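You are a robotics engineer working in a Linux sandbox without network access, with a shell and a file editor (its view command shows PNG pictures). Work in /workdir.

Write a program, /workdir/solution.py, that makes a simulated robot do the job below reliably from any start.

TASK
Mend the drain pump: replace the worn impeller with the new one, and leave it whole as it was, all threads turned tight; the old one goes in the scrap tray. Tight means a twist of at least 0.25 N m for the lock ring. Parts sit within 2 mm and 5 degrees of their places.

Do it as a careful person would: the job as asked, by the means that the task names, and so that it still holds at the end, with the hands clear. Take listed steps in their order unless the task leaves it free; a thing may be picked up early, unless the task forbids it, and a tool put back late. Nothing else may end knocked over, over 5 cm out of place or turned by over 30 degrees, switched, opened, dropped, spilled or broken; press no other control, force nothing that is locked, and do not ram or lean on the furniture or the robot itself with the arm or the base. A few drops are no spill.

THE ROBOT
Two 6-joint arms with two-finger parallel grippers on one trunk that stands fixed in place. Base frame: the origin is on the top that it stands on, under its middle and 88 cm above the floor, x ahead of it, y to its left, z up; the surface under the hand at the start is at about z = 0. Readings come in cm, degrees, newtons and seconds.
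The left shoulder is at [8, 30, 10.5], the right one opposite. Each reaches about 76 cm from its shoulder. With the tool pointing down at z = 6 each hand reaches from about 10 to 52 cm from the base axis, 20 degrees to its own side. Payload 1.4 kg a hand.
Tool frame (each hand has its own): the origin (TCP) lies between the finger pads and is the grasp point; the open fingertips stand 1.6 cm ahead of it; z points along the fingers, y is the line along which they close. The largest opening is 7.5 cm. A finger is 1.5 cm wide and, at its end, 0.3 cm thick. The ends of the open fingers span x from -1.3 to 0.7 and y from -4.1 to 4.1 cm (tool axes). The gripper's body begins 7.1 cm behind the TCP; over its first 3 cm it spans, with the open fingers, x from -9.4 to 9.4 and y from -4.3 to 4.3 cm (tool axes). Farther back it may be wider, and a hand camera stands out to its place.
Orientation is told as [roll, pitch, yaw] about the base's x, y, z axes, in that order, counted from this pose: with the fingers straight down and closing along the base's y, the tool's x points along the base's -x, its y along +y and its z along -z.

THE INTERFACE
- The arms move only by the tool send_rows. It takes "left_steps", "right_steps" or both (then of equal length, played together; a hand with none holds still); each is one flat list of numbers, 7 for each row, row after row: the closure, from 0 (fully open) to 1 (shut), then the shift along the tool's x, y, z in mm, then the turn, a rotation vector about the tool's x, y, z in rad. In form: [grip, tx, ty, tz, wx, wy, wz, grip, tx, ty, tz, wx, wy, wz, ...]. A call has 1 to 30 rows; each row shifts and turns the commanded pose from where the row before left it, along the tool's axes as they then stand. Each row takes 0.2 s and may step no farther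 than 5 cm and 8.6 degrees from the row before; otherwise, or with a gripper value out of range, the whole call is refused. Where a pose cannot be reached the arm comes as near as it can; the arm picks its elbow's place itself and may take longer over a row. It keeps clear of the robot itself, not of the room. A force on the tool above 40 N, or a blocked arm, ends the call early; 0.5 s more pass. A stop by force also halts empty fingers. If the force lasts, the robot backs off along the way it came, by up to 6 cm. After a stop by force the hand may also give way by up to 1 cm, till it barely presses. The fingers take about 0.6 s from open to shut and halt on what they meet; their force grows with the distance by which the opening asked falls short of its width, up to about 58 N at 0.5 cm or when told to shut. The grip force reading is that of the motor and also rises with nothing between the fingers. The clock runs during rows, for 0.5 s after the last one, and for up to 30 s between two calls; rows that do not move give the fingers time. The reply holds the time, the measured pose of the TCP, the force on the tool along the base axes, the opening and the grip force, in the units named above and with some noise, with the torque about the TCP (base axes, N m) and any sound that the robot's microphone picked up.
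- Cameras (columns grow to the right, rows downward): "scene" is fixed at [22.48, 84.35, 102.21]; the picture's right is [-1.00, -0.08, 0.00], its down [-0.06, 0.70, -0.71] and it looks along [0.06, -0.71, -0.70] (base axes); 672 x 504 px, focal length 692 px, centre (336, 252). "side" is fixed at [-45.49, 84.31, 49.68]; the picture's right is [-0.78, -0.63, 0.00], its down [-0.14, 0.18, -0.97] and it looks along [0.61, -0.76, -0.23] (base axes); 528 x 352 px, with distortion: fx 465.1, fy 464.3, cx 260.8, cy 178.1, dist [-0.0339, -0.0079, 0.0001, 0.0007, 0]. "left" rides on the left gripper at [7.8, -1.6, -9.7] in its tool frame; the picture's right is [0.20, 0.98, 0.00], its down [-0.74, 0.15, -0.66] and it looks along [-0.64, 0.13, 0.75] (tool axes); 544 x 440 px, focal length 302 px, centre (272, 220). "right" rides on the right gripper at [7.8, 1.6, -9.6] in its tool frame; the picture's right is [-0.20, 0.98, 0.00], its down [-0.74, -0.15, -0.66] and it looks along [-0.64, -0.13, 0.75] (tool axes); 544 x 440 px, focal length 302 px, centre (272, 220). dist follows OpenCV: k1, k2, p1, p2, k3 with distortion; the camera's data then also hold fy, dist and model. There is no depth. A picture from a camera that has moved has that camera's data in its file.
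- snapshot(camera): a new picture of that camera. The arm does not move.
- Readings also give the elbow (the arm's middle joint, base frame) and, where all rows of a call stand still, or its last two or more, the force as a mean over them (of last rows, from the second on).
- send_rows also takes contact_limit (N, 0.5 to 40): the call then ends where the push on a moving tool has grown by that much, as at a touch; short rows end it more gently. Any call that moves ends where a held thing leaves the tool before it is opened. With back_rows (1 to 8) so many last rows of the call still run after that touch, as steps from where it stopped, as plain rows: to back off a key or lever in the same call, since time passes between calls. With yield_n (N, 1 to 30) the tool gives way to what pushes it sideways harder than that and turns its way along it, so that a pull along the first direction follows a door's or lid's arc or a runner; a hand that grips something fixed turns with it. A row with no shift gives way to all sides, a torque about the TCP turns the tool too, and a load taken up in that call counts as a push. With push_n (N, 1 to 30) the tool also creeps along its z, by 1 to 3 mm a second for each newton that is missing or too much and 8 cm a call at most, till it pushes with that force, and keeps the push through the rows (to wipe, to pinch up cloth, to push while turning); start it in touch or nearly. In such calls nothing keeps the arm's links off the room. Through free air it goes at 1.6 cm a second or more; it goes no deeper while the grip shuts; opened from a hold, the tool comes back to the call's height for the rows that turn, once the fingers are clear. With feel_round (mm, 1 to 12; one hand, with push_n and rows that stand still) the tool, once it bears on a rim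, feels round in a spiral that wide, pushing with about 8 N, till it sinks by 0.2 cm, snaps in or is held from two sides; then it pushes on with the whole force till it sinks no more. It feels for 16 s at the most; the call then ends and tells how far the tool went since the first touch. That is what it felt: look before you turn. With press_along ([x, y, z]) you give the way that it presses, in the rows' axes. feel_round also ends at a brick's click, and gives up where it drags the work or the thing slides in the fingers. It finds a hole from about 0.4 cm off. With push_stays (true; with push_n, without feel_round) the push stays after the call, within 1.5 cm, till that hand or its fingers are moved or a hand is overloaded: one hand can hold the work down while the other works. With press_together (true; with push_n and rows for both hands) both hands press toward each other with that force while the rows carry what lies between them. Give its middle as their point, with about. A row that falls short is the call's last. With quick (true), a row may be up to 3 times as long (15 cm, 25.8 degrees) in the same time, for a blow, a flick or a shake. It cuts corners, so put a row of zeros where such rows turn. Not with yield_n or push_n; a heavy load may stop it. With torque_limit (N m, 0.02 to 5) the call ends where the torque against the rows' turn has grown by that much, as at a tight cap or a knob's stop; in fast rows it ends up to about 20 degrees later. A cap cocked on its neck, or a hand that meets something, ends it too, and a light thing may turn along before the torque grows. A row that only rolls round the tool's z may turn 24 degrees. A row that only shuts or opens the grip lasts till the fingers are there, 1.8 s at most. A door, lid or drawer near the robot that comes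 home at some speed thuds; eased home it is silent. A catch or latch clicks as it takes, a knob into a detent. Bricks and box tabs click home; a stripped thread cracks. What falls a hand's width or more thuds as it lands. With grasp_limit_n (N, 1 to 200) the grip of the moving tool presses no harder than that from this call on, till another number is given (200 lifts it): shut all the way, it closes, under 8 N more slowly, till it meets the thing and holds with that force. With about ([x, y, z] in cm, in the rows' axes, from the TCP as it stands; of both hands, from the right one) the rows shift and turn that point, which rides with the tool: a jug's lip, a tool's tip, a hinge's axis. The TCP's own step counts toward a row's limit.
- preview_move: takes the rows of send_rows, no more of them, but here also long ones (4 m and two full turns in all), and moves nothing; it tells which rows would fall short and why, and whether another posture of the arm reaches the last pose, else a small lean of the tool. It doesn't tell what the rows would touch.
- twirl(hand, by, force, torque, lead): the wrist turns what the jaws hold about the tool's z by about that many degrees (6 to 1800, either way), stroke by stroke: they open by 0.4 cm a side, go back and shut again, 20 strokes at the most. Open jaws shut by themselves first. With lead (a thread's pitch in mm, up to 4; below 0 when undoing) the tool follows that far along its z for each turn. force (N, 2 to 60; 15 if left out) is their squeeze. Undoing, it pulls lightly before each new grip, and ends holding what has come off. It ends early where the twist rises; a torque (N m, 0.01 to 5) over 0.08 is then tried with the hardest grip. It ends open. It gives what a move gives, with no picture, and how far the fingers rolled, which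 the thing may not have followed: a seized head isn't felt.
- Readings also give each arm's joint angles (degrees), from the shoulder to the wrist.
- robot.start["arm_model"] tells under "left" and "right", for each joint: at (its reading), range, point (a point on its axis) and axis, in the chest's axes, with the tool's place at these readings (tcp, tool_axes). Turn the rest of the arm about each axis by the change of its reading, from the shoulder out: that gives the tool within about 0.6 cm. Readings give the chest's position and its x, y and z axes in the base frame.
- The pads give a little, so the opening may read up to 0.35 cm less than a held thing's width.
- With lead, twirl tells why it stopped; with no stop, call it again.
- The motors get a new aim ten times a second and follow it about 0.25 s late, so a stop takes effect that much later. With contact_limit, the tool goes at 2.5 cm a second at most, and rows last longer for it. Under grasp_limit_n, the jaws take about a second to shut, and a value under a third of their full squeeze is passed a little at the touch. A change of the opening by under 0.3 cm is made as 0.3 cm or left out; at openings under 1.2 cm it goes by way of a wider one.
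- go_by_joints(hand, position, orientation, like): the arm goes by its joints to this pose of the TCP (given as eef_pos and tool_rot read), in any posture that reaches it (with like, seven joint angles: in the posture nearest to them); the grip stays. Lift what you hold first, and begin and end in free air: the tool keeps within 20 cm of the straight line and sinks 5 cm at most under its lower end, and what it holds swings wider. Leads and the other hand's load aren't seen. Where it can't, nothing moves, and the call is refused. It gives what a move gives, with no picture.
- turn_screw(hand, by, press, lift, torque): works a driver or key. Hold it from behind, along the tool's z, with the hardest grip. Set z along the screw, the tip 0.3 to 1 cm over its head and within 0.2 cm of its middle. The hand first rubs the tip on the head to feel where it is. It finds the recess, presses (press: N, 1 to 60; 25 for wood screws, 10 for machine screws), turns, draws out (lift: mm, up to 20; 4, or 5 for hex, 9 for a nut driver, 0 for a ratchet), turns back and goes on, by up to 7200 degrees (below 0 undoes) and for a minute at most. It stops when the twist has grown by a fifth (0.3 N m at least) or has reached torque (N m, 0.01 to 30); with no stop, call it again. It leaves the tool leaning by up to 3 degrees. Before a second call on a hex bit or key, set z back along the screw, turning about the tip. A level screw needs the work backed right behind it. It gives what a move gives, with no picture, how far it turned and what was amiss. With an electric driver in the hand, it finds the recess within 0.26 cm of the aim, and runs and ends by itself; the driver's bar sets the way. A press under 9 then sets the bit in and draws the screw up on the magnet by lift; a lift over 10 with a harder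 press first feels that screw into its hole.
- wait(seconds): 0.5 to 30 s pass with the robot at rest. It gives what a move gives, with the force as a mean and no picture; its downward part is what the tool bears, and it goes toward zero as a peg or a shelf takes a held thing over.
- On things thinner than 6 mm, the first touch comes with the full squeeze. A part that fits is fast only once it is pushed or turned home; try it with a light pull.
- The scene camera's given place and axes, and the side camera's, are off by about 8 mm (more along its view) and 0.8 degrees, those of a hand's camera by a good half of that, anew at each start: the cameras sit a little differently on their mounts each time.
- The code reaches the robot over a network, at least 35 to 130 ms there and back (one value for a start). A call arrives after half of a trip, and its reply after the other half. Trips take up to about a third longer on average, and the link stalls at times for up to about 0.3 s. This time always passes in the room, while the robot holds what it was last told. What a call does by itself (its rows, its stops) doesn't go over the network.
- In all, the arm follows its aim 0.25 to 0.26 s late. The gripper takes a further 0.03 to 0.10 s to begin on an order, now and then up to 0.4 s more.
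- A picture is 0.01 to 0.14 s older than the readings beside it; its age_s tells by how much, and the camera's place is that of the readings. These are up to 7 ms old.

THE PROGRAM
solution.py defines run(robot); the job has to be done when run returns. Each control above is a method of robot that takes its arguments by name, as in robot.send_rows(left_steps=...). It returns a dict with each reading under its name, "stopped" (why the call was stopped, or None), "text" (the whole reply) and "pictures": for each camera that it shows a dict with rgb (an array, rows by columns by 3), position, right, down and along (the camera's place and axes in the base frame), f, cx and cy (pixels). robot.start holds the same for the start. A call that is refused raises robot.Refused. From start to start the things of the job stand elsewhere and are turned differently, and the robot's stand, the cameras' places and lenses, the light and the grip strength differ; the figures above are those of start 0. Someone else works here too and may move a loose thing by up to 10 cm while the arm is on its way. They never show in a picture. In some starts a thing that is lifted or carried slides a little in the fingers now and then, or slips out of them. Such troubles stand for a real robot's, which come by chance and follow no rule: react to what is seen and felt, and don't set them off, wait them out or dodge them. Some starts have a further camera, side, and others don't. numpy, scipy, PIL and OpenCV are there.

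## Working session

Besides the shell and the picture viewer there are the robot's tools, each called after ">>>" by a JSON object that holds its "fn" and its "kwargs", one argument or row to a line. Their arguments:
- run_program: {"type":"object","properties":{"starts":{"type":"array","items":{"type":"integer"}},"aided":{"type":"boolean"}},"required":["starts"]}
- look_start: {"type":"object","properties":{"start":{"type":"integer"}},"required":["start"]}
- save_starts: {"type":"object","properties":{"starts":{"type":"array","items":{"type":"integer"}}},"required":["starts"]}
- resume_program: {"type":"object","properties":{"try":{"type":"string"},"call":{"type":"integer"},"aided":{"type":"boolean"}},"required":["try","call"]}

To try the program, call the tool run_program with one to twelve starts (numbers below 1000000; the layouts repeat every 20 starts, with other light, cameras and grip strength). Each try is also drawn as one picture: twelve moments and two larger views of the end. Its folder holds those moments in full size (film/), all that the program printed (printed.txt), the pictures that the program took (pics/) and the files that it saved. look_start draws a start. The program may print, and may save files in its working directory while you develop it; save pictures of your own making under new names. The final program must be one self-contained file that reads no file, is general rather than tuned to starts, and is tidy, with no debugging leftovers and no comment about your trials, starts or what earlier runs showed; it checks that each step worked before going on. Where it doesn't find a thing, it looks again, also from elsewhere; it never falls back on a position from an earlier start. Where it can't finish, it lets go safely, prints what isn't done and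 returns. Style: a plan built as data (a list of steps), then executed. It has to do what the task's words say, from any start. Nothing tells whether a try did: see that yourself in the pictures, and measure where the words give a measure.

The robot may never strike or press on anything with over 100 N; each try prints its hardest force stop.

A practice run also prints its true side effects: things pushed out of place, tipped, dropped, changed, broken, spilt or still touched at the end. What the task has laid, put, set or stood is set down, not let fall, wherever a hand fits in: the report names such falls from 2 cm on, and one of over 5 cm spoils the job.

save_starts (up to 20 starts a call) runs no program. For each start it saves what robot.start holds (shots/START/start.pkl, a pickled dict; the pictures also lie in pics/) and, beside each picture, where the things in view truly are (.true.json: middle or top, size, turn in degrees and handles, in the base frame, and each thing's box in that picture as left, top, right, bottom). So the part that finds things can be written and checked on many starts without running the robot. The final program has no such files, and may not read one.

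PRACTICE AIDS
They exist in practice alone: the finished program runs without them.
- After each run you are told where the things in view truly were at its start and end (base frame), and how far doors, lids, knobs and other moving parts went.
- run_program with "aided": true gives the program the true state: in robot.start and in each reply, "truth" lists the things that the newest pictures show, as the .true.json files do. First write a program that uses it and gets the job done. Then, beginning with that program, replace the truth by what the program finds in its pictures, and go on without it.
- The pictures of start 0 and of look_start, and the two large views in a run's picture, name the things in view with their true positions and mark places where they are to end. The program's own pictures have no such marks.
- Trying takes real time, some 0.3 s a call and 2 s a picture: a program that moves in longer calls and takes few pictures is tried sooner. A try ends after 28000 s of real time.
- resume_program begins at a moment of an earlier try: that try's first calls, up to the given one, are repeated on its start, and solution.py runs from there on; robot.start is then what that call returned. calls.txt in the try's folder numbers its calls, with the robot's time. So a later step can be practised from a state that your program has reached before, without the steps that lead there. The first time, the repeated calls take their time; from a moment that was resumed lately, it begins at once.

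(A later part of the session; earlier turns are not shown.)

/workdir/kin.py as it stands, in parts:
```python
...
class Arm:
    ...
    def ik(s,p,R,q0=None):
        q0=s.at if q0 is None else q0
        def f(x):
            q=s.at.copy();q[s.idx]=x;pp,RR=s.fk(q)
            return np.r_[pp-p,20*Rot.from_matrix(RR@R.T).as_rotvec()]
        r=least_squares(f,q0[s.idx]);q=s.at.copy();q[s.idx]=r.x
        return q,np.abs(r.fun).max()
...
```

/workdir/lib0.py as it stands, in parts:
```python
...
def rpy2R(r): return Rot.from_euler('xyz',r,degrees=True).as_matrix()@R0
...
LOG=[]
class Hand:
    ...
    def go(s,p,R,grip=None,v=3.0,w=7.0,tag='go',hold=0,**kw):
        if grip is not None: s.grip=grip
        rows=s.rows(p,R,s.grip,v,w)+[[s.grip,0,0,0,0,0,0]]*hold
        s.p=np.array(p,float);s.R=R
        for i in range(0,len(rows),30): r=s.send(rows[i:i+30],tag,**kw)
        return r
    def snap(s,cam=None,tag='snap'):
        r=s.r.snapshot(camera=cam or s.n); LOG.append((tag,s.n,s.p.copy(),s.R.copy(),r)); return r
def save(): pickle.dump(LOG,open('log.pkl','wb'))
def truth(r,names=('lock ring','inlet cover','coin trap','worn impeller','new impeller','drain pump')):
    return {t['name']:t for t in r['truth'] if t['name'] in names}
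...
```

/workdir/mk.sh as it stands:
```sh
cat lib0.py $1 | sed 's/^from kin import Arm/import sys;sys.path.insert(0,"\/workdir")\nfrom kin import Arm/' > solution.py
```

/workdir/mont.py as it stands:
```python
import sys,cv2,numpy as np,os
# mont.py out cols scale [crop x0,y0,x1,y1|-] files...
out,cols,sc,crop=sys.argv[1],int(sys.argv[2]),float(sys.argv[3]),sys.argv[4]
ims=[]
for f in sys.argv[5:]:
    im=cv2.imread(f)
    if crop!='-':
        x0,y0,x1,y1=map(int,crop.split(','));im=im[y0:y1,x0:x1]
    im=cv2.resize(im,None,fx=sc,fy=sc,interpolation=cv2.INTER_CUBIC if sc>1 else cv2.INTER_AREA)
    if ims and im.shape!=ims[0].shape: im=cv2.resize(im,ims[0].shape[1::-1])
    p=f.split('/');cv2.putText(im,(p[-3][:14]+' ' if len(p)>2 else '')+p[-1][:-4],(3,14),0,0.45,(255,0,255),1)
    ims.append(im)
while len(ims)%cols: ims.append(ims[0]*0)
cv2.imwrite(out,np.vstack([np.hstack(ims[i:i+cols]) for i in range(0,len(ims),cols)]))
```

View /workdir/v/a.png

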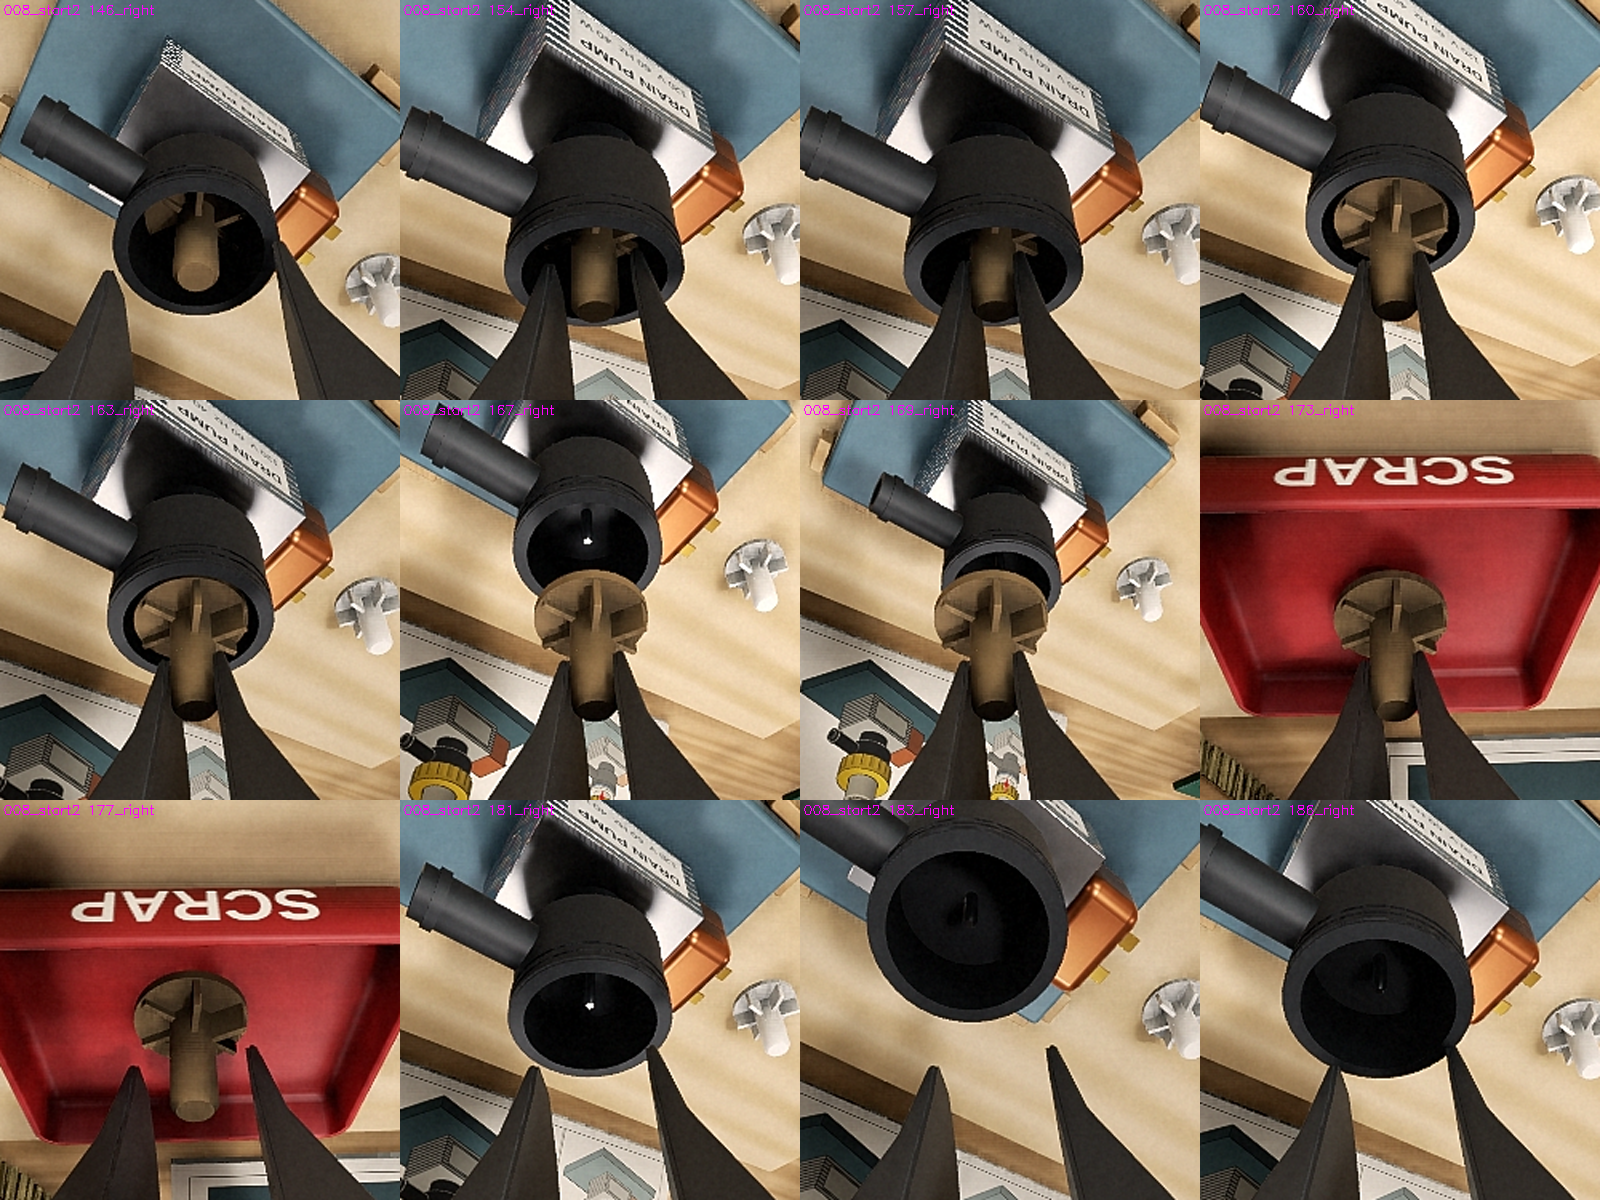

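```bash
cd /workdir
cat > e7.py <<'E'
def run(robot):
    H=Hand(robot,'right');H.A=Arm(pickle.load(open('/workdir/shots/2/start.pkl','rb')),'right')
    H.p=np.array([34.08,-3.14,14.08]);H.R=rpy2R([-0.44,-5.8,43.3]);H.grip=0
    P=np.array([32,-5,0.]);az=43.88;R=rpy2R([0,-15,az]);Z=np.array([0,0,1.])
    def u(a): return np.array([np.cos(np.radians(a)),np.sin(np.radians(a)),0])
    def view(Q,z,back,tilt,a):
        Rr=rpy2R([0,-tilt,a]);H.go(Q+z*Z-back*u(a),Rr,hold=8);H.snap()
    view(P,17,0,15,az)
    view(P,14,6,40,az);view(P,9,7,45,az);view(P,14,6,20,az);view(P,14,4,10,0);view(P,14,4,10,80);view(P,13,4,0,130);view(P,15,4,10,az)
    H.go([30,-20,17],rpy2R([0,-15,20]))
    for Q,a in(([29.8,-21.1,0],20),([27.3,-29,0],0),([23.8,-20.4,0],30),([38.8,-25.1,0],10)):
        Q=np.array(Q);view(Q,10,0,15,a);view(Q,6.5,0,15,a);view(Q,6.5,-2,0,a);view(Q,6.5,0,35,a);view(Q,10,0,15,a)
    save()
E
sh mk.sh e7.py
```

```text
(no output)
```

>>> {"fn": "resume_program", "kwargs": {
  "try": "008_start2",
  "call": 154,
  "aided": true
}}

```text
start 2: the program ran to its end; ended at 283 s after 57 calls; force stops 0; side effects: none; picture: runs/009_start2/film.png
truly, at the start (base frame, cm): coin trap middle [32.0, -5.0, 11.6], turned -90.0 degrees; inlet cover middle [32.0, -5.0, 13.0], turned -90.0 degrees; new impeller middle [33.3, 7.9, 2.7], turned -94.0 degrees; lock ring middle [32.0, -5.0, 11.0], turned -90.0 degrees; scrap top [39.0, -25.0, 1.3], turned -90.0 degrees; scrap tray middle [39.0, -25.0, 2.0], turned -90.0 degrees; wringer crank middle [34.5, 47.0, 14.5], turned to 0.0 degrees (shut 0.0, open 360.0); scrubbing brush middle [55.0, -35.0, 2.0], turned -165.0 degrees; wringer top roller middle [33.0, 47.0, 19.9], turned to -0.0 degrees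 (shut 0.0, open 360.0); crank washer crank middle [25.0, -41.0, 21.9], turned to -0.0 degrees (shut 0.0, open 360.0); drain pump middle [32.0, -5.0, 5.9], turned -90.0 degrees; pump board middle [33.0, -5.0, 1.0], turned -90.0 degrees; soap bar middle [58.0, -49.0, 1.7], turned -110.0 degrees; pump leaflet middle [57.0, -5.0, 14.3], turned -90.0 degrees; crank washer middle [25.0, -62.2, 12.0], turned 90.0 degrees
truly, at the end (base frame, cm): coin trap middle [29.8, -21.1, 2.2], turned -87.0 degrees; inlet cover middle [27.3, -29.0, 2.7], turned -70.0 degrees; new impeller middle [33.3, 7.9, 2.7], turned -94.0 degrees; lock ring middle [23.8, -20.4, 1.9], turned 127.0 degrees; worn impeller middle [39.4, -25.1, 3.1], turned -123.0 degrees; scrap top [39.6, -25.0, 1.3], turned -88.0 degrees; scrap tray middle [39.6, -25.0, 2.0], turned -88.0 degrees; wringer crank middle [34.5, 47.0, 14.5], turned to 0.0 degrees (shut 0.0, open 360.0); scrubbing brush middle [55.0, -35.0, 2.0], turned -165.0 degrees; wringer top roller middle [33.0, 47.0, 19.9], turned to -0.0 degrees (shut 0.0, open 360.0); pump board middle [33.0, -5.0, 1.0], turned -90.0 degrees; drain pump middle [32.0, -5.0, 5.9], turned -90.0 degrees; pump leaflet middle [57.9, -5.0, 14.4], turned -88.0 degrees; crank washer crank middle [25.0, -41.0, 21.9], turned to -0.0 degrees (shut 0.0, open 360.0); soap bar middle [58.0, -49.0, 1.7], turned -110.0 degrees; crank washer middle [25.0, -62.2, 12.0], turned 90.0 degrees
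truly, parts that move: wringer crank turns from 0 (shut) to 360 (open) degrees: 0 at the start, 0 to 0 on the way, 0 at the end; wringer top roller turns from 0 (shut) to 360 (open) degrees: -0 at the start, -0 to -0 on the way, -0 at the end; crank washer crank turns from 0 (shut) to 360 (open) degrees: -0 at the start, -0 to -0 on the way, -0 at the end
 8.29][1.9, -18.5, -0.6] F[2.3, 0.9, 1.1] T[-0.02, -0.02, -0.01] gap7.46 gf0.0 stop=None pics=[]
go         t=248.0 cmd[ 27.3 -29.    6.5][  0. -15.   0.] got[26.91, -29.53, 5.01][1.9, -17.5, -0.5] F[-0.7, 0.3, 1.3] T[0.0, 0.07, 0.04] gap7.46 gf0.0 stop=None pics=[]
go         t=250.8 cmd[ 29.3 -29.    6.5][0. 0. 0.] got[28.7, -29.53, 4.43][1.8, -2.8, -0.4] F[-3.3, 0.9, -1.0] T[-0.02, -0.06, -0.07] gap7.46 gf0.1 stop=None pics=[]
go         t=252.4 cmd[ 27.3 -29.    6.5][  0. -35.   0.] got[27.02, -29.45, 4.82][2.4, -32.5, -0.9] F[2.9, -1.4, 1.7] T[0.02, 0.05, 0.04] gap7.46 gf0.1 stop=None pics=[]
go         t=255.2 cmd[ 27.3 -29.   10. ][  0. -15.   0.] got[27.09, -29.54, 7.68][2.1, -13.6, -1.0] F[-0.8, 1.5, -1.9] T[-0.04, -0.05, -0.04] gap7.46 gf0.0 stop=None pics=[]
go         t=258.6 cmd[ 23.8 -20.4  10. ][  0. -15.  30.] got[24.4, -20.8, 8.67][2.5, -15.7, 28.1] F[2.0, 0.5, 1.1] T[0.01, -0.05, -0.01] gap7.46 gf0.1 stop=None pics=[]
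go         t=261.2 cmd[ 23.8 -20.4   6.5][  0. -15.  30.] got[23.78, -20.85, 5.55][2.5, -15.3, 28.7] F[0.6, -0.7, 1.6] T[-0.05, 0.06, -0.01] gap7.46 gf0.2 stop=None pics=[]
go         t=264.0 cmd[ 25.53 -19.4    6.5 ][ 0.  0. 30.] got[25.24, -19.93, 4.76][3.1, -0.2, 29.2] F[-1.3, -1.3, -1.5] T[0.04, 0.01, 0.01] gap7.46 gf0.0 stop=None pics=[]
go         t=265.4 cmd[ 23.8 -20.4   6.5][  0. -35.  30.] got[24.05, -20.54, 5.15][2.4, -22.2, 28.9] F[0.8, 1.4, 2.0] T[-0.06, 0.04, -0.03] gap7.46 gf0.1 stop=None pics=[]
go         t=268.2 cmd[ 23.8 -20.4  10. ][  0. -15.  30.] got[24.72, -20.2, 8.16][3.2, -3.8, 29.2] F[-1.1, -1.6, -0.4] T[0.03, -0.06, 0.0] gap7.46 gf0.0 stop=None pics=[]
go         t=271.6 cmd[ 38.8 -25.1  10. ][ -0. -15.  10.] got[39.19, -24.72, 5.74][-0.8, -3.1, 11.4] F[-3.2, -0.6, -0.6] T[0.04, -0.02, 0.03] gap7.46 gf0.1 stop=None pics=[]
go         t=274.2 cmd[ 38.8 -25.1   6.5][ -0. -15.  10.] got[39.06, -24.75, 3.03][-0.8, -3.7, 11.3] F[0.1, 0.4, 1.3] T[-0.01, 0.08, 0.03] gap7.46 gf0.0 stop=None pics=[]
go         t=277.0 cmd[ 40.77 -24.75   6.5 ][ 0.  0. 10.] got[40.46, -24.58, 3.18][-0.8, 11.1, 10.8] F[-4.9, 0.1, 1.3] T[-0.06, -0.12, 0.08] gap7.45 gf0.1 stop=None pics=[]
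go         t=280.2 cmd[ 38.8 -25.1   6.5][ -0. -35.  10.] got[39.4, -24.83, 3.05][-1.2, -23.6, 10.7] F[1.4, 0.2, 5.7] T[0.18, 0.12, 0.01] gap7.46 gf0.0 stop=None pics=[]
go         t=283.0 cmd[ 38.8 -25.1  10. ][ -0. -15.  10.] got[39.44, -24.77, 5.8][-0.9, -3.7, 10.7] F[-3.7, -1.1, -1.2] T[0.01, -0.02, -0.01] gap7.46 gf0.1 stop=None pics=[]
```

```bash
cd /workdir; R=runs/009_start2; P=$R/pics;  python3 mont.py v/a.png 4 1.0 70,0,470,300 $(ls $P/*right.png | tail -28 | sed -n '2,7p;10,12p;15,17p;20,22p;25p')
```

```text
(no output)
```

View /workdir/v/a.png

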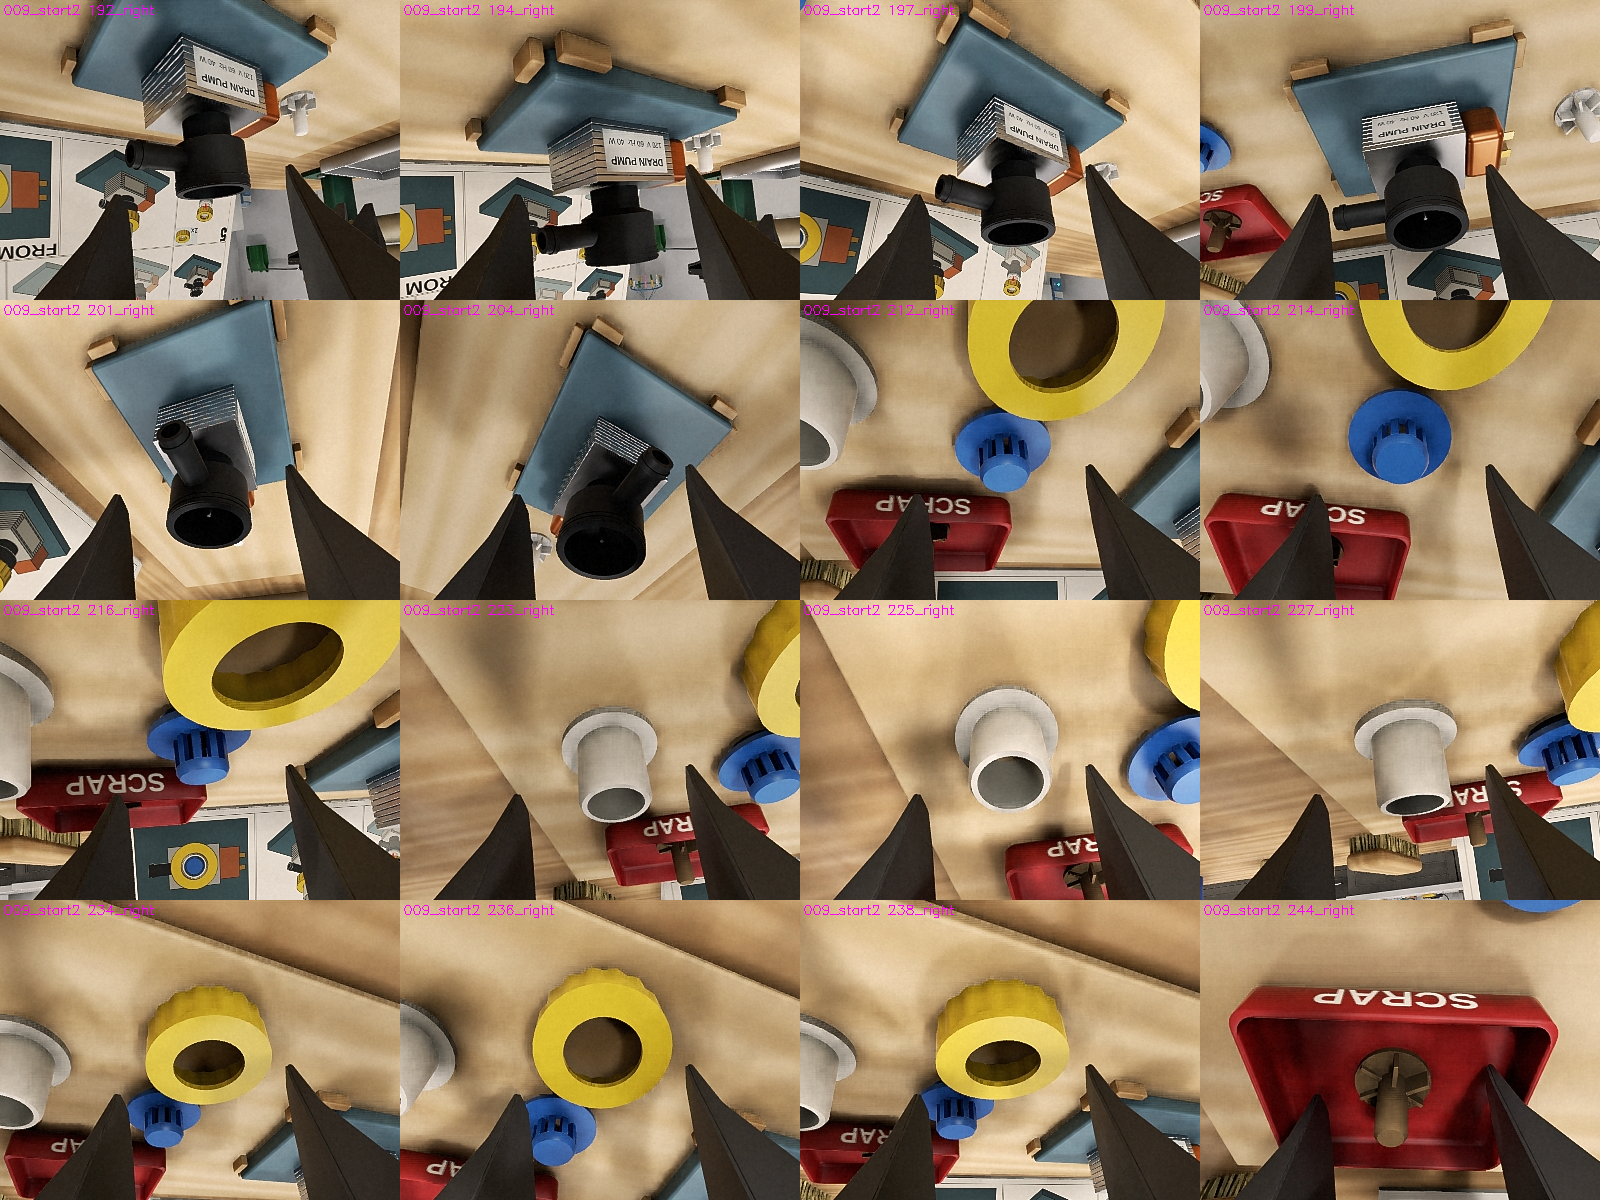

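```bash
cd /workdir; python3 - <<'E'
import pickle,numpy as np
from kin import *
np.set_printoptions(precision=2,suppress=True,linewidth=200)
d=pickle.load(open('shots/2/start.pkl','rb'));A=Arm(d,'right')
std=('time_s','left_','right_','chest','right joints','left joints')
for tag,n,p,R,r in pickle.load(open('runs/009_start2/log.pkl','rb')):
    if tag=='snap':continue
    q=np.array(r[n+'_joint angles']);qc,e=A.ik(p,R,q)
    print(r['time_s'],qc[A.idx],(q-qc)[A.idx],[l for l in r['text'].split('\n') if not l.startswith(std)], r['stopped'])
E
```

```text
201.1 [43.88 16.52 74.58 73.91 90.   -0.  ] [-0.08 -6.02  9.42 -6.11  0.    0.1 ] [] None
204.1 [ 43.88 -20.42 124.2   36.22  90.    -0.  ] [-0.28 -4.48  6.1  -4.12 -0.3   0.3 ] [] None
206.7 [ 43.88 -25.77 141.37  19.4   90.    -0.  ] [-0.18 -3.23  5.43 -4.8  -0.2   0.4 ] [] None
209.7 [ 43.88  -2.59 103.61  58.98  90.    -0.  ] [-0.18 -6.21  9.29 -6.98 -0.1   0.  ] [] None
213.3 [46.84 13.79 84.64 74.69 97.28 46.4 ] [-0.24 -6.49 10.06 -7.59 -0.48 -0.4 ] [] None
217.9 [ 41.34  12.95  85.72  73.49  83.77 -38.23] [ 0.06 -5.45  8.88 -7.59  0.33  0.63] [] None
221.7 [ 44.5   19.79  80.14  80.07  90.   -85.5 ] [-0.4  -6.29  9.86 -7.47 -0.6   0.6 ] [] None
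226.5 [43.88 11.37 85.47 73.16 90.   -0.  ] [ 0.12 -4.67  8.13 -5.76 -0.5  -0.4 ] [] None
228.2 [22.64 -5.99 99.27 71.73 90.68  2.55] [-1.74 -5.41  7.73 -5.23 -1.28 -1.45] [] None
231.0 [ 20.52  -7.97 116.97  56.01  90.13   0.5 ] [-1.22 -3.53  6.23 -5.01 -1.23 -0.4 ] [] None
233.6 [ 20.52  -6.68 123.92  47.77  90.13   0.5 ] [-1.22 -3.72  5.68 -5.27 -1.23 -0.4 ] [] None
236.4 [ 20.42  11.55 105.6   62.85  90.     0.41] [-1.02 -3.85  7.6  -7.35 -1.   -0.31] [] None
239.8 [ 20.68 -25.43 142.1   28.32  90.39   0.55] [-1.58 -2.67  5.5  -5.22 -1.89 -0.35] [] None
242.6 [ 20.52  -7.97 116.97  56.01  90.13   0.5 ] [-1.42 -4.53  8.23 -7.11 -1.43 -0.4 ] [] None
245.4 [  2.72 -17.22 124.1   58.14  90.7    2.63] [-3.12 -2.78  6.1  -6.94 -2.5  -2.43] [] None
248.0 [  2.72 -16.16 131.38  49.8   90.7    2.63] [-2.92 -2.74  5.62 -5.4  -2.5  -2.33] [] None
250.8 [  2.09   2.86 115.47  61.67  90.     2.09] [-2.29 -2.66  7.13 -7.27 -1.8  -1.79] [] None
252.4 [  3.76 -36.98 147.3   34.74  92.15   3.08] [-3.96  2.48  2.   -2.04 -4.15 -2.48] ["right hand out of reach, approached as far as the arm can: row 5 (row 5: the arm would meet the robot's body; short by 0.2 cm and 4.0 degrees)"] None
255.2 [  2.72 -17.22 124.1   58.14  90.7    2.63] [-3.12  1.32  4.4  -4.34 -2.6  -2.03] [] None
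258.6 [ 28.35 -19.77 125.8   58.98  89.57  -1.6 ] [-3.85  0.37  2.8  -3.78 -2.97 -1.9 ] [] None
261.2 [ 28.35 -18.83 133.19  50.64  89.57  -1.6 ] [-3.15 -0.27  2.41 -2.24 -2.97 -1.7 ] [] None
264.0 [ 28.75   0.5  117.9   61.6   90.    -1.25] [-2.75 -0.    4.2  -4.1  -3.1  -2.05] [] None
265.4 [ 27.67 -40.31 148.45  36.89  88.66  -1.91] [-2.37 15.11 -7.35  5.11 -2.46 -1.39] ["right hand out of reach, approached as far as the arm can: row 4 (row 4: the arm would meet the robot's body; short by 0.3 cm and 4.0 degrees)"] None
268.2 [ 28.35 -19.77 125.8   58.98  89.57  -1.6 ] [-2.75 13.57 -5.9   3.72 -2.97 -2.  ] [] None
271.6 [ 8.51  8.9  99.95 56.15 89.61 -1.44] [ 1.09 13.3  -7.05  5.65  1.09 -0.36] [] None
274.2 [  8.51  10.09 106.61  48.3   89.61  -1.44] [ 1.09 12.71 -8.21  6.8   1.09 -0.26] [] None
277.0 [ 8.75 28.39 82.66 68.95 90.   -1.25] [ 0.85 11.81 -8.16  7.45  1.   -0.05] [] None
280.2 [  8.19  -6.32 128.65  22.68  88.96  -1.48] [ 1.11 12.92 -8.35  6.92  1.64  0.18] [] None
283.0 [ 8.51  8.9  99.95 56.15 89.61 -1.44] [ 0.89 13.2  -7.15  5.25  1.19  0.14] [] None
```

```bash
cd /workdir
python3 - <<'E'
import cv2,numpy as np
fs=['runs/009_start2/pics/204_right.png','runs/008_start2/pics/181_right.png']
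out=[]
for f in fs:
    im=cv2.imread(f).astype(np.float32)/255
    im=(im**0.55*255).astype(np.uint8)[140:440,60:500]
    out.append(cv2.resize(im,None,fx=2.5,fy=2.5,interpolation=cv2.INTER_CUBIC))
cv2.imwrite('v/a.png',np.vstack(out))
E
```

```text
(no output)
```

View /workdir/v/a.png

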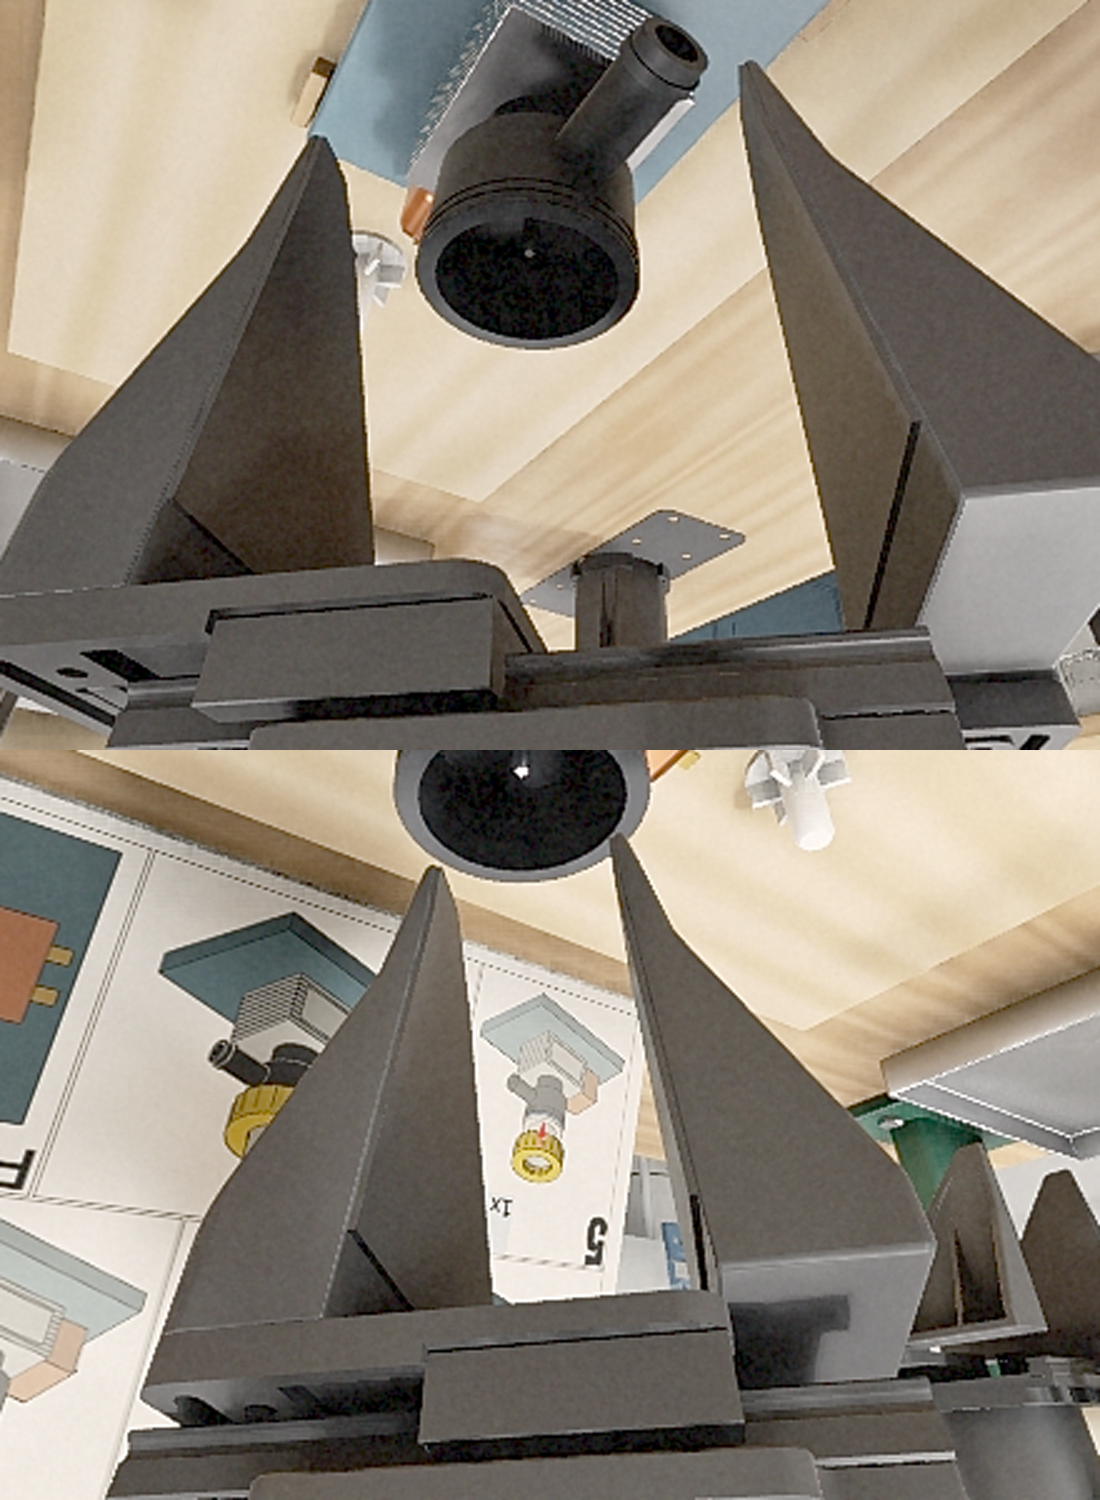

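```bash
cd /workdir; cat > e8.py <<'E'
def run(robot):
    H=Hand(robot,'right');L=Hand(robot,'left')
    T=truth(robot.start);P=np.array(T['lock ring']['centre'])*[1,1,0];Z=np.array([0,0,1.])
    N=np.array(T['new impeller']['centre'])*[1,1,0] if 'new impeller' in T else np.array([31,14,0])
    LOG.append(('start','',None,None,robot.start))
    def u(a): return np.array([np.cos(np.radians(a)),np.sin(np.radians(a)),0])
    az=np.degrees(np.arctan2(P[1]+30,P[0]-6))
    def view(H,Q,z,back,tilt,a,snap=True,g=None):
        H.go(Q+z*Z-back*u(a),rpy2R([0,-tilt,a]),hold=5 if snap else 0,grip=g)
        if snap:H.snap()
    view(H,np.array([27,-20,0]),19,0,10,35)
    view(H,P,18,5,15,az)
    view(H,P,18,0,15,az)
    view(H,P+1.2*u(az+90),18,0,15,az,False);view(H,P,18,0,15,az)
    view(H,P-1.2*u(az+90),18,0,15,az,False);view(H,P,18,0,15,az)
    view(H,P,14.5,0,15,az)
    view(H,P,13.3,0,0,az)
    view(H,P,13.3,0,0,90)
    view(H,P,13.3,0,0,140)
    view(H,P,13.3,0,0,az,False);view(H,P,18,0,15,az,False);view(H,P,18,8,15,az,False)
    Q=P+[-6,-17,0]
    for g in (0,0.4,0.8): view(H,Q,9,0,0,40,g=g)
    view(L,np.array([33,24,0]),11,0,0,-35,False)
    a=np.degrees(np.arctan2(N[1]-30,N[0]-6))
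    view(L,N,10,0,10,a)
    for g in (0,0.4,0.8): view(L,N,7.5,2,0,0,g=g)
    save()
E
sh mk.sh e8.py
```

```text
(no output)
```

>>> {"fn": "run_program", "kwargs": {
  "starts": [0,1,3,5,6,7,8,9,11,12,14,16],
  "aided": true
}}

```text
start 0: the program ran to its end; ended at 49 s after 38 calls; force stops 0; side effects: none; picture: runs/010_start0/film.png
truly, at the start (base frame, cm): inlet cover middle [32.0, -10.0, 13.0], turned -90.0 degrees; new impeller middle [31.5, 12.6, 2.7], turned -76.0 degrees; lock ring middle [32.0, -10.0, 11.0], turned -90.0 degrees; scrap top [39.0, -30.0, 1.3], turned -90.0 degrees; scrap tray middle [39.0, -30.0, 2.0], turned -90.0 degrees; wringer crank middle [34.5, 42.0, 14.5], turned to 0.0 degrees (shut 0.0, open 360.0); wringer top roller middle [33.0, 42.0, 19.9], turned to -0.0 degrees (shut 0.0, open 360.0); scrubbing brush middle [55.0, -40.0, 2.0], turned -165.0 degrees; drain pump middle [32.0, -10.0, 5.9], turned -90.0 degrees; pump board middle [33.0, -10.0, 1.0], turned -90.0 degrees; crank washer crank middle [25.0, -46.0, 21.9], turned to -0.0 degrees (shut 0.0, open 360.0); pump leaflet middle [60.0, -10.9, 14.3], turned -91.0 degrees; soap bar middle [58.0, -54.0, 1.7], turned -110.0 degrees; crank washer middle [25.0, -67.2, 12.0], turned 90.0 degrees
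truly, at the end (base frame, cm): inlet cover middle [32.0, -10.0, 13.0], turned -90.0 degrees; new impeller middle [31.5, 12.6, 2.7], turned -75.0 degrees; lock ring middle [32.0, -10.0, 11.0], turned -90.0 degrees; scrap top [39.0, -30.0, 1.3], turned -90.0 degrees; scrap tray middle [39.0, -30.0, 2.0], turned -90.0 degrees; drain pump middle [32.0, -10.0, 5.9], turned -90.0 degrees; pump board middle [33.0, -10.0, 1.0], turned -90.0 degrees; crank washer crank middle [25.0, -46.0, 21.9], turned to -0.0 degrees (shut 0.0, open 360.0); wringer crank middle [34.5, 42.0, 14.5], turned to 0.0 degrees (shut 0.0, open 360.0); wringer top roller middle [33.0, 42.0, 19.9], turned to -0.0 degrees (shut 0.0, open 360.0); scrubbing brush middle [55.0, -40.0, 2.0], turned -165.0 degrees; pump leaflet middle [60.0, -10.9, 14.3], turned -91.0 degrees; crank washer middle [25.0, -67.2, 12.0], turned 90.0 degrees; soap bar middle [58.0, -54.0, 1.7], turned -110.0 degrees
truly, parts that move: wringer crank turns from 0 (shut) to 360 (open) degrees: 0 at the start, 0 to 0 on the way, 0 at the end; wringer top roller turns from 0 (shut) to 360 (open) degrees: -0 at the start, -0 to -0 on the way, -0 at the end; crank washer crank turns from 0 (shut) to 360 (open) degrees: -0 at the start, -0 to -0 on the way, -0 at the end
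0.   14.5][  0.   -15.    37.57] got[32.01, -10.04, 14.7][0.3, -14.6, 37.9] F[1.6, 1.2, 1.4] T[-0.03, 0.07, 0.02] gap7.49 gf0.1 stop=None pics=[]
go         t=17.2 cmd[ 32.  -10.   13.3][ 0.    0.   37.57] got[31.79, -10.12, 13.53][0.7, -0.7, 37.8] F[-2.8, -2.8, -2.8] T[0.04, 0.0, 0.0] gap7.49 gf0.0 stop=None pics=[]
go         t=20.6 cmd[ 32.  -10.   13.3][ 0.  0. 90.] got[32.02, -9.93, 12.86][1.5, 0.4, 88.9] F[2.9, 2.3, 1.3] T[-0.03, 0.08, -0.02] gap7.49 gf0.1 stop=None pics=[]
go         t=23.9 cmd[ 32.  -10.   13.3][  0.   0. 140.] got[32.24, -9.97, 13.02][0.7, -0.1, 138.9] F[2.7, 2.7, 1.1] T[-0.02, 0.0, -0.02] gap7.49 gf0.1 stop=None pics=[]
go         t=27.6 cmd[ 32.  -10.   13.3][ 0.    0.   37.57] got[31.56, -10.14, 13.5][0.1, -0.3, 40.0] F[-3.0, -2.3, -1.9] T[0.01, -0.01, 0.05] gap7.49 gf0.1 stop=None pics=[]
go         t=28.8 cmd[ 32. -10.  18.][  0.   -15.    37.57] got[31.69, -10.19, 18.02][-0.5, -13.8, 38.3] F[1.1, 2.0, 2.4] T[-0.01, 0.01, 0.01] gap7.49 gf0.1 stop=None pics=[]
go         t=30.1 cmd[ 25.66 -14.88  18.  ][  0.   -15.    37.57] got[25.67, -14.83, 18.12][-0.5, -14.6, 37.7] F[0.8, 1.8, 1.3] T[0.0, 0.0, -0.04] gap7.49 gf0.0 stop=None pics=[]
go         t=32.9 cmd[ 26. -27.   9.][ 0.  0. 40.] got[26.2, -26.79, 9.44][0.1, -1.0, 39.5] F[-0.7, 0.4, 1.7] T[0.0, 0.04, -0.04] gap7.49 gf0.0 stop=None pics=[]
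go         t=35.0 cmd[ 26. -27.   9.][ 0.  0. 40.] got[26.18, -26.77, 9.4][0.1, -0.9, 39.6] F[-0.7, 0.2, 3.0] T[0.04, 0.02, -0.04] gap4.49 gf0.0 stop=None pics=[]
go         t=37.1 cmd[ 26. -27.   9.][ 0.  0. 40.] got[26.16, -26.76, 9.38][0.1, -0.8, 39.6] F[-0.5, 1.4, 1.2] T[-0.01, 0.04, -0.05] gap1.49 gf0.1 stop=None pics=[]
go         t=39.2 cmd[33. 24. 11.][  0.   0. -35.] got[32.9, 23.84, 10.91][-1.2, 0.8, -33.6] F[2.2, -0.2, 1.0] T[-0.05, 0.01, 0.05] gap7.49 gf0.1 stop=None pics=[]
go         t=41.6 cmd[31.5 12.6 10. ][  0.   -10.   -34.31] got[31.43, 12.53, 9.94][-0.7, -8.8, -35.0] F[3.1, -2.0, 1.1] T[-0.03, 0.05, -0.07] gap7.49 gf0.1 stop=None pics=[]
go         t=44.6 cmd[29.5 12.6  7.5][0. 0. 0.] got[30.06, 12.04, 8.14][-1.3, -2.1, -1.1] F[-1.3, -0.1, 1.4] T[-0.01, -0.04, -0.05] gap7.49 gf0.1 stop=None pics=[]
go         t=46.7 cmd[29.5 12.6  7.5][0. 0. 0.] got[30.05, 12.06, 8.12][-1.3, -2.0, -1.1] F[0.5, -0.5, 1.8] T[-0.03, 0.0, -0.03] gap4.49 gf0.1 stop=None pics=[]
go         t=48.8 cmd[29.5 12.6  7.5][0. 0. 0.] got[30.04, 12.08, 8.1][-1.3, -1.9, -1.0] F[-1.3, 0.0, 0.7] T[-0.03, -0.05, -0.06] gap1.49 gf0.0 stop=None pics=[]

start 1: the program ran to its end; ended at 50 s after 38 calls; force stops 0; side effects: none; picture: runs/010_start1/film.png
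truly, at the start (base frame, cm): coin trap middle [32.0, -10.0, 11.6], turned -90.0 degrees; inlet cover middle [32.0, -10.0, 13.0], turned -90.0 degrees; new impeller middle [34.3, 9.6, 2.7], turned -76.0 degrees; lock ring middle [32.0, -10.0, 11.0], turned -90.0 degrees; scrap top [39.0, -30.0, 1.3], turned -90.0 degrees; scrap tray middle [39.0, -30.0, 2.0], turned -90.0 degrees; wringer crank middle [34.5, 42.0, 14.5], turned to 0.0 degrees (shut 0.0, open 360.0); wringer top roller middle [33.0, 42.0, 19.9], turned to -0.0 degrees (shut 0.0, open 360.0); scrubbing brush middle [55.0, -40.0, 2.0], turned -165.0 degrees; drain pump middle [32.0, -10.0, 5.9], turned -90.0 degrees; pump board middle [33.0, -10.0, 1.0], turned -90.0 degrees; crank washer crank middle [25.0, -46.0, 21.9], turned to -0.0 degrees (shut 0.0, open 360.0); pump leaflet middle [57.0, -10.0, 14.3], turned -90.0 degrees; soap bar middle [58.0, -54.0, 1.7], turned -110.0 degrees; crank washer middle [25.0, -67.2, 12.0], turned 90.0 degrees
truly, at the end (base frame, cm): coin trap middle [32.0, -10.0, 11.6], turned -90.0 degrees; inlet cover middle [32.0, -10.0, 13.0], turned -90.0 degrees; new impeller middle [34.3, 9.6, 2.7], turned -76.0 degrees; lock ring middle [32.0, -10.0, 11.0], turned -88.0 degrees; scrap top [39.0, -30.0, 1.3], turned -90.0 degrees; scrap tray middle [39.0, -30.0, 2.0], turned -90.0 degrees; drain pump middle [32.0, -10.0, 5.9], turned -90.0 degrees; pump board middle [33.0, -10.0, 1.0], turned -90.0 degrees; crank washer crank middle [25.0, -46.0, 21.9], turned to -0.0 degrees (shut 0.0, open 360.0); pump leaflet middle [57.0, -10.0, 14.3], turned -90.0 degrees; scrubbing brush middle [55.0, -40.0, 2.0], turned -165.0 degrees; wringer crank middle [34.5, 42.0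, 14.5], turned to 0.0 degrees (shut 0.0, open 360.0); wringer top roller middle [33.0, 42.0, 19.9], turned to -0.0 degrees (shut 0.0, open 360.0); crank washer middle [25.0, -67.2, 12.0], turned 90.0 degrees; soap bar middle [58.0, -54.0, 1.7], turned -110.0 degrees
truly, parts that move: wringer crank turns from 0 (shut) to 360 (open) degrees: 0 at the start, 0 to 0 on the way, 0 at the end; wringer top roller turns from 0 (shut) to 360 (open) degrees: -0 at the start, -0 to -0 on the way, -0 at the end; crank washer crank turns from 0 (shut) to 360 (open) degrees: -0 at the start, -0 to -0 on the way, -0 at the end
  t=15.2 cmd[ 32.  -10.   14.5][  0.   -15.    37.57] got[31.98, -10.14, 14.52][0.0, -14.4, 38.2] F[1.5, 1.3, 1.9] T[0.02, 0.06, 0.05] gap7.5 gf0.1 stop=None pics=[]
go         t=17.6 cmd[ 32.  -10.   13.3][ 0.    0.   37.57] got[32.46, -9.73, 13.72][0.4, -2.8, 38.0] F[-1.5, -2.4, 0.2] T[0.08, 0.03, 0.0] gap7.49 gf0.1 stop=None pics=[]
go         t=20.9 cmd[ 32.  -10.   13.3][ 0.  0. 90.] got[32.79, -8.67, 13.79][-2.0, -3.6, 88.5] F[3.3, 4.8, 7.7] T[-0.04, 0.2, -0.23] gap7.5 gf0.1 stop=None pics=[]
go         t=24.3 cmd[ 32.  -10.   13.3][  0.   0. 140.] got[32.08, -9.58, 12.8][0.5, -0.7, 139.2] F[0.9, 2.7, 0.7] T[0.06, 0.03, -0.06] gap7.5 gf0.0 stop=None pics=[]
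go         t=28.1 cmd[ 32.  -10.   13.3][ 0.    0.   37.57] got[31.81, -9.9, 13.33][0.6, -0.9, 40.3] F[-2.7, -1.2, -2.5] T[0.05, -0.01, 0.0] gap7.5 gf0.0 stop=None pics=[]
go         t=29.3 cmd[ 32. -10.  18.][  0.   -15.    37.57] got[31.65, -9.94, 18.06][0.3, -13.7, 38.5] F[0.7, 2.9, 3.3] T[0.02, 0.02, 0.01] gap7.5 gf0.0 stop=None pics=[]
go         t=30.7 cmd[ 25.66 -14.88  18.  ][  0.   -15.    37.57] got[25.59, -14.53, 18.14][0.3, -14.6, 38.5] F[1.5, 1.0, 1.7] T[0.02, 0.05, 0.03] gap7.5 gf0.1 stop=None pics=[]
go         t=33.5 cmd[ 26. -27.   9.][ 0.  0. 40.] got[25.94, -26.84, 9.47][0.1, -0.5, 39.3] F[-0.7, 0.8, 0.5] T[0.0, 0.08, -0.02] gap7.5 gf0.1 stop=None pics=[]
go         t=35.8 cmd[ 26. -27.   9.][ 0.  0. 40.] got[25.97, -26.84, 9.43][0.1, -0.6, 39.3] F[-0.6, 0.8, 1.5] T[-0.01, 0.09, -0.03] gap4.5 gf0.1 stop=None pics=[]
go         t=37.9 cmd[ 26. -27.   9.][ 0.  0. 40.] got[26.0, -26.81, 9.39][0.1, -0.7, 39.3] F[0.0, 1.1, 1.9] T[-0.01, -0.01, -0.03] gap1.5 gf0.0 stop=None pics=[]
go         t=39.9 cmd[33. 24. 11.][  0.   0. -35.] got[32.86, 23.91, 10.81][-1.1, 1.4, -33.3] F[3.2, -0.4, 1.4] T[0.01, 0.0, -0.03] gap7.5 gf0.0 stop=None pics=[]
go         t=42.5 cmd[34.3  9.6 10. ][  0.   -10.   -35.79] got[33.54, 10.26, 9.99][-0.4, -9.0, -36.1] F[-1.4, 1.6, -0.9] T[0.0, 0.05, -0.06] gap7.5 gf0.0 stop=None pics=[]
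go         t=45.5 cmd[32.3  9.6  7.5][0. 0. 0.] got[32.3, 9.46, 7.76][-0.8, -1.0, -1.1] F[-1.9, 1.2, -0.2] T[-0.02, -0.04, -0.06] gap7.5 gf0.1 stop=None pics=[]
go         t=47.7 cmd[32.3  9.6  7.5][0. 0. 0.] got[32.32, 9.46, 7.76][-0.7, -1.0, -1.0] F[-1.5, 1.1, 0.4] T[0.0, -0.03, -0.03] gap4.5 gf0.0 stop=None pics=[]
go         t=49.9 cmd[32.3  9.6  7.5][0. 0. 0.] got[32.33, 9.46, 7.76][-0.7, -1.0, -1.0] F[-2.3, 0.4, -0.6] T[-0.02, -0.04, -0.03] gap1.5 gf0.1 stop=None pics=[]

start 3: the program ran to its end; ended at 47 s after 38 calls; force stops 0; side effects: none; picture: runs/010_start3/film.png
truly, at the start (base frame, cm): coin trap middle [32.0, -5.0, 11.6], turned -90.0 degrees; inlet cover middle [32.0, -5.0, 13.0], turned -90.0 degrees; new impeller middle [30.3, 11.4, 2.7], turned -39.0 degrees; lock ring middle [32.0, -5.0, 11.0], turned -90.0 degrees; scrap top [39.0, -25.0, 1.3], turned -90.0 degrees; scrap tray middle [39.0, -25.0, 2.0], turned -90.0 degrees; wringer crank middle [34.5, 47.0, 14.5], turned to 0.0 degrees (shut 0.0, open 360.0); scrubbing brush middle [55.0, -35.0, 2.0], turned -165.0 degrees; wringer top roller middle [33.0, 47.0, 19.9], turned to -0.0 degrees (shut 0.0, open 360.0); crank washer crank middle [25.0, -41.0, 21.9], turned to -0.0 degrees (shut 0.0, open 360.0); drain pump middle [32.0, -5.0, 5.9], turned -90.0 degrees; pump board middle [33.0, -5.0, 1.0], turned -90.0 degrees; soap bar middle [58.0, -49.0, 1.7], turned -110.0 degrees; pump leaflet middle [57.0, -5.0, 14.3], turned -90.0 degrees; drawer unit top drawer middle [46.2, -47.0, -14.3], slid to 0.0 (shut 0.0, open 42.0); crank washer middle [25.0, -62.2, 12.0], turned 90.0 degrees
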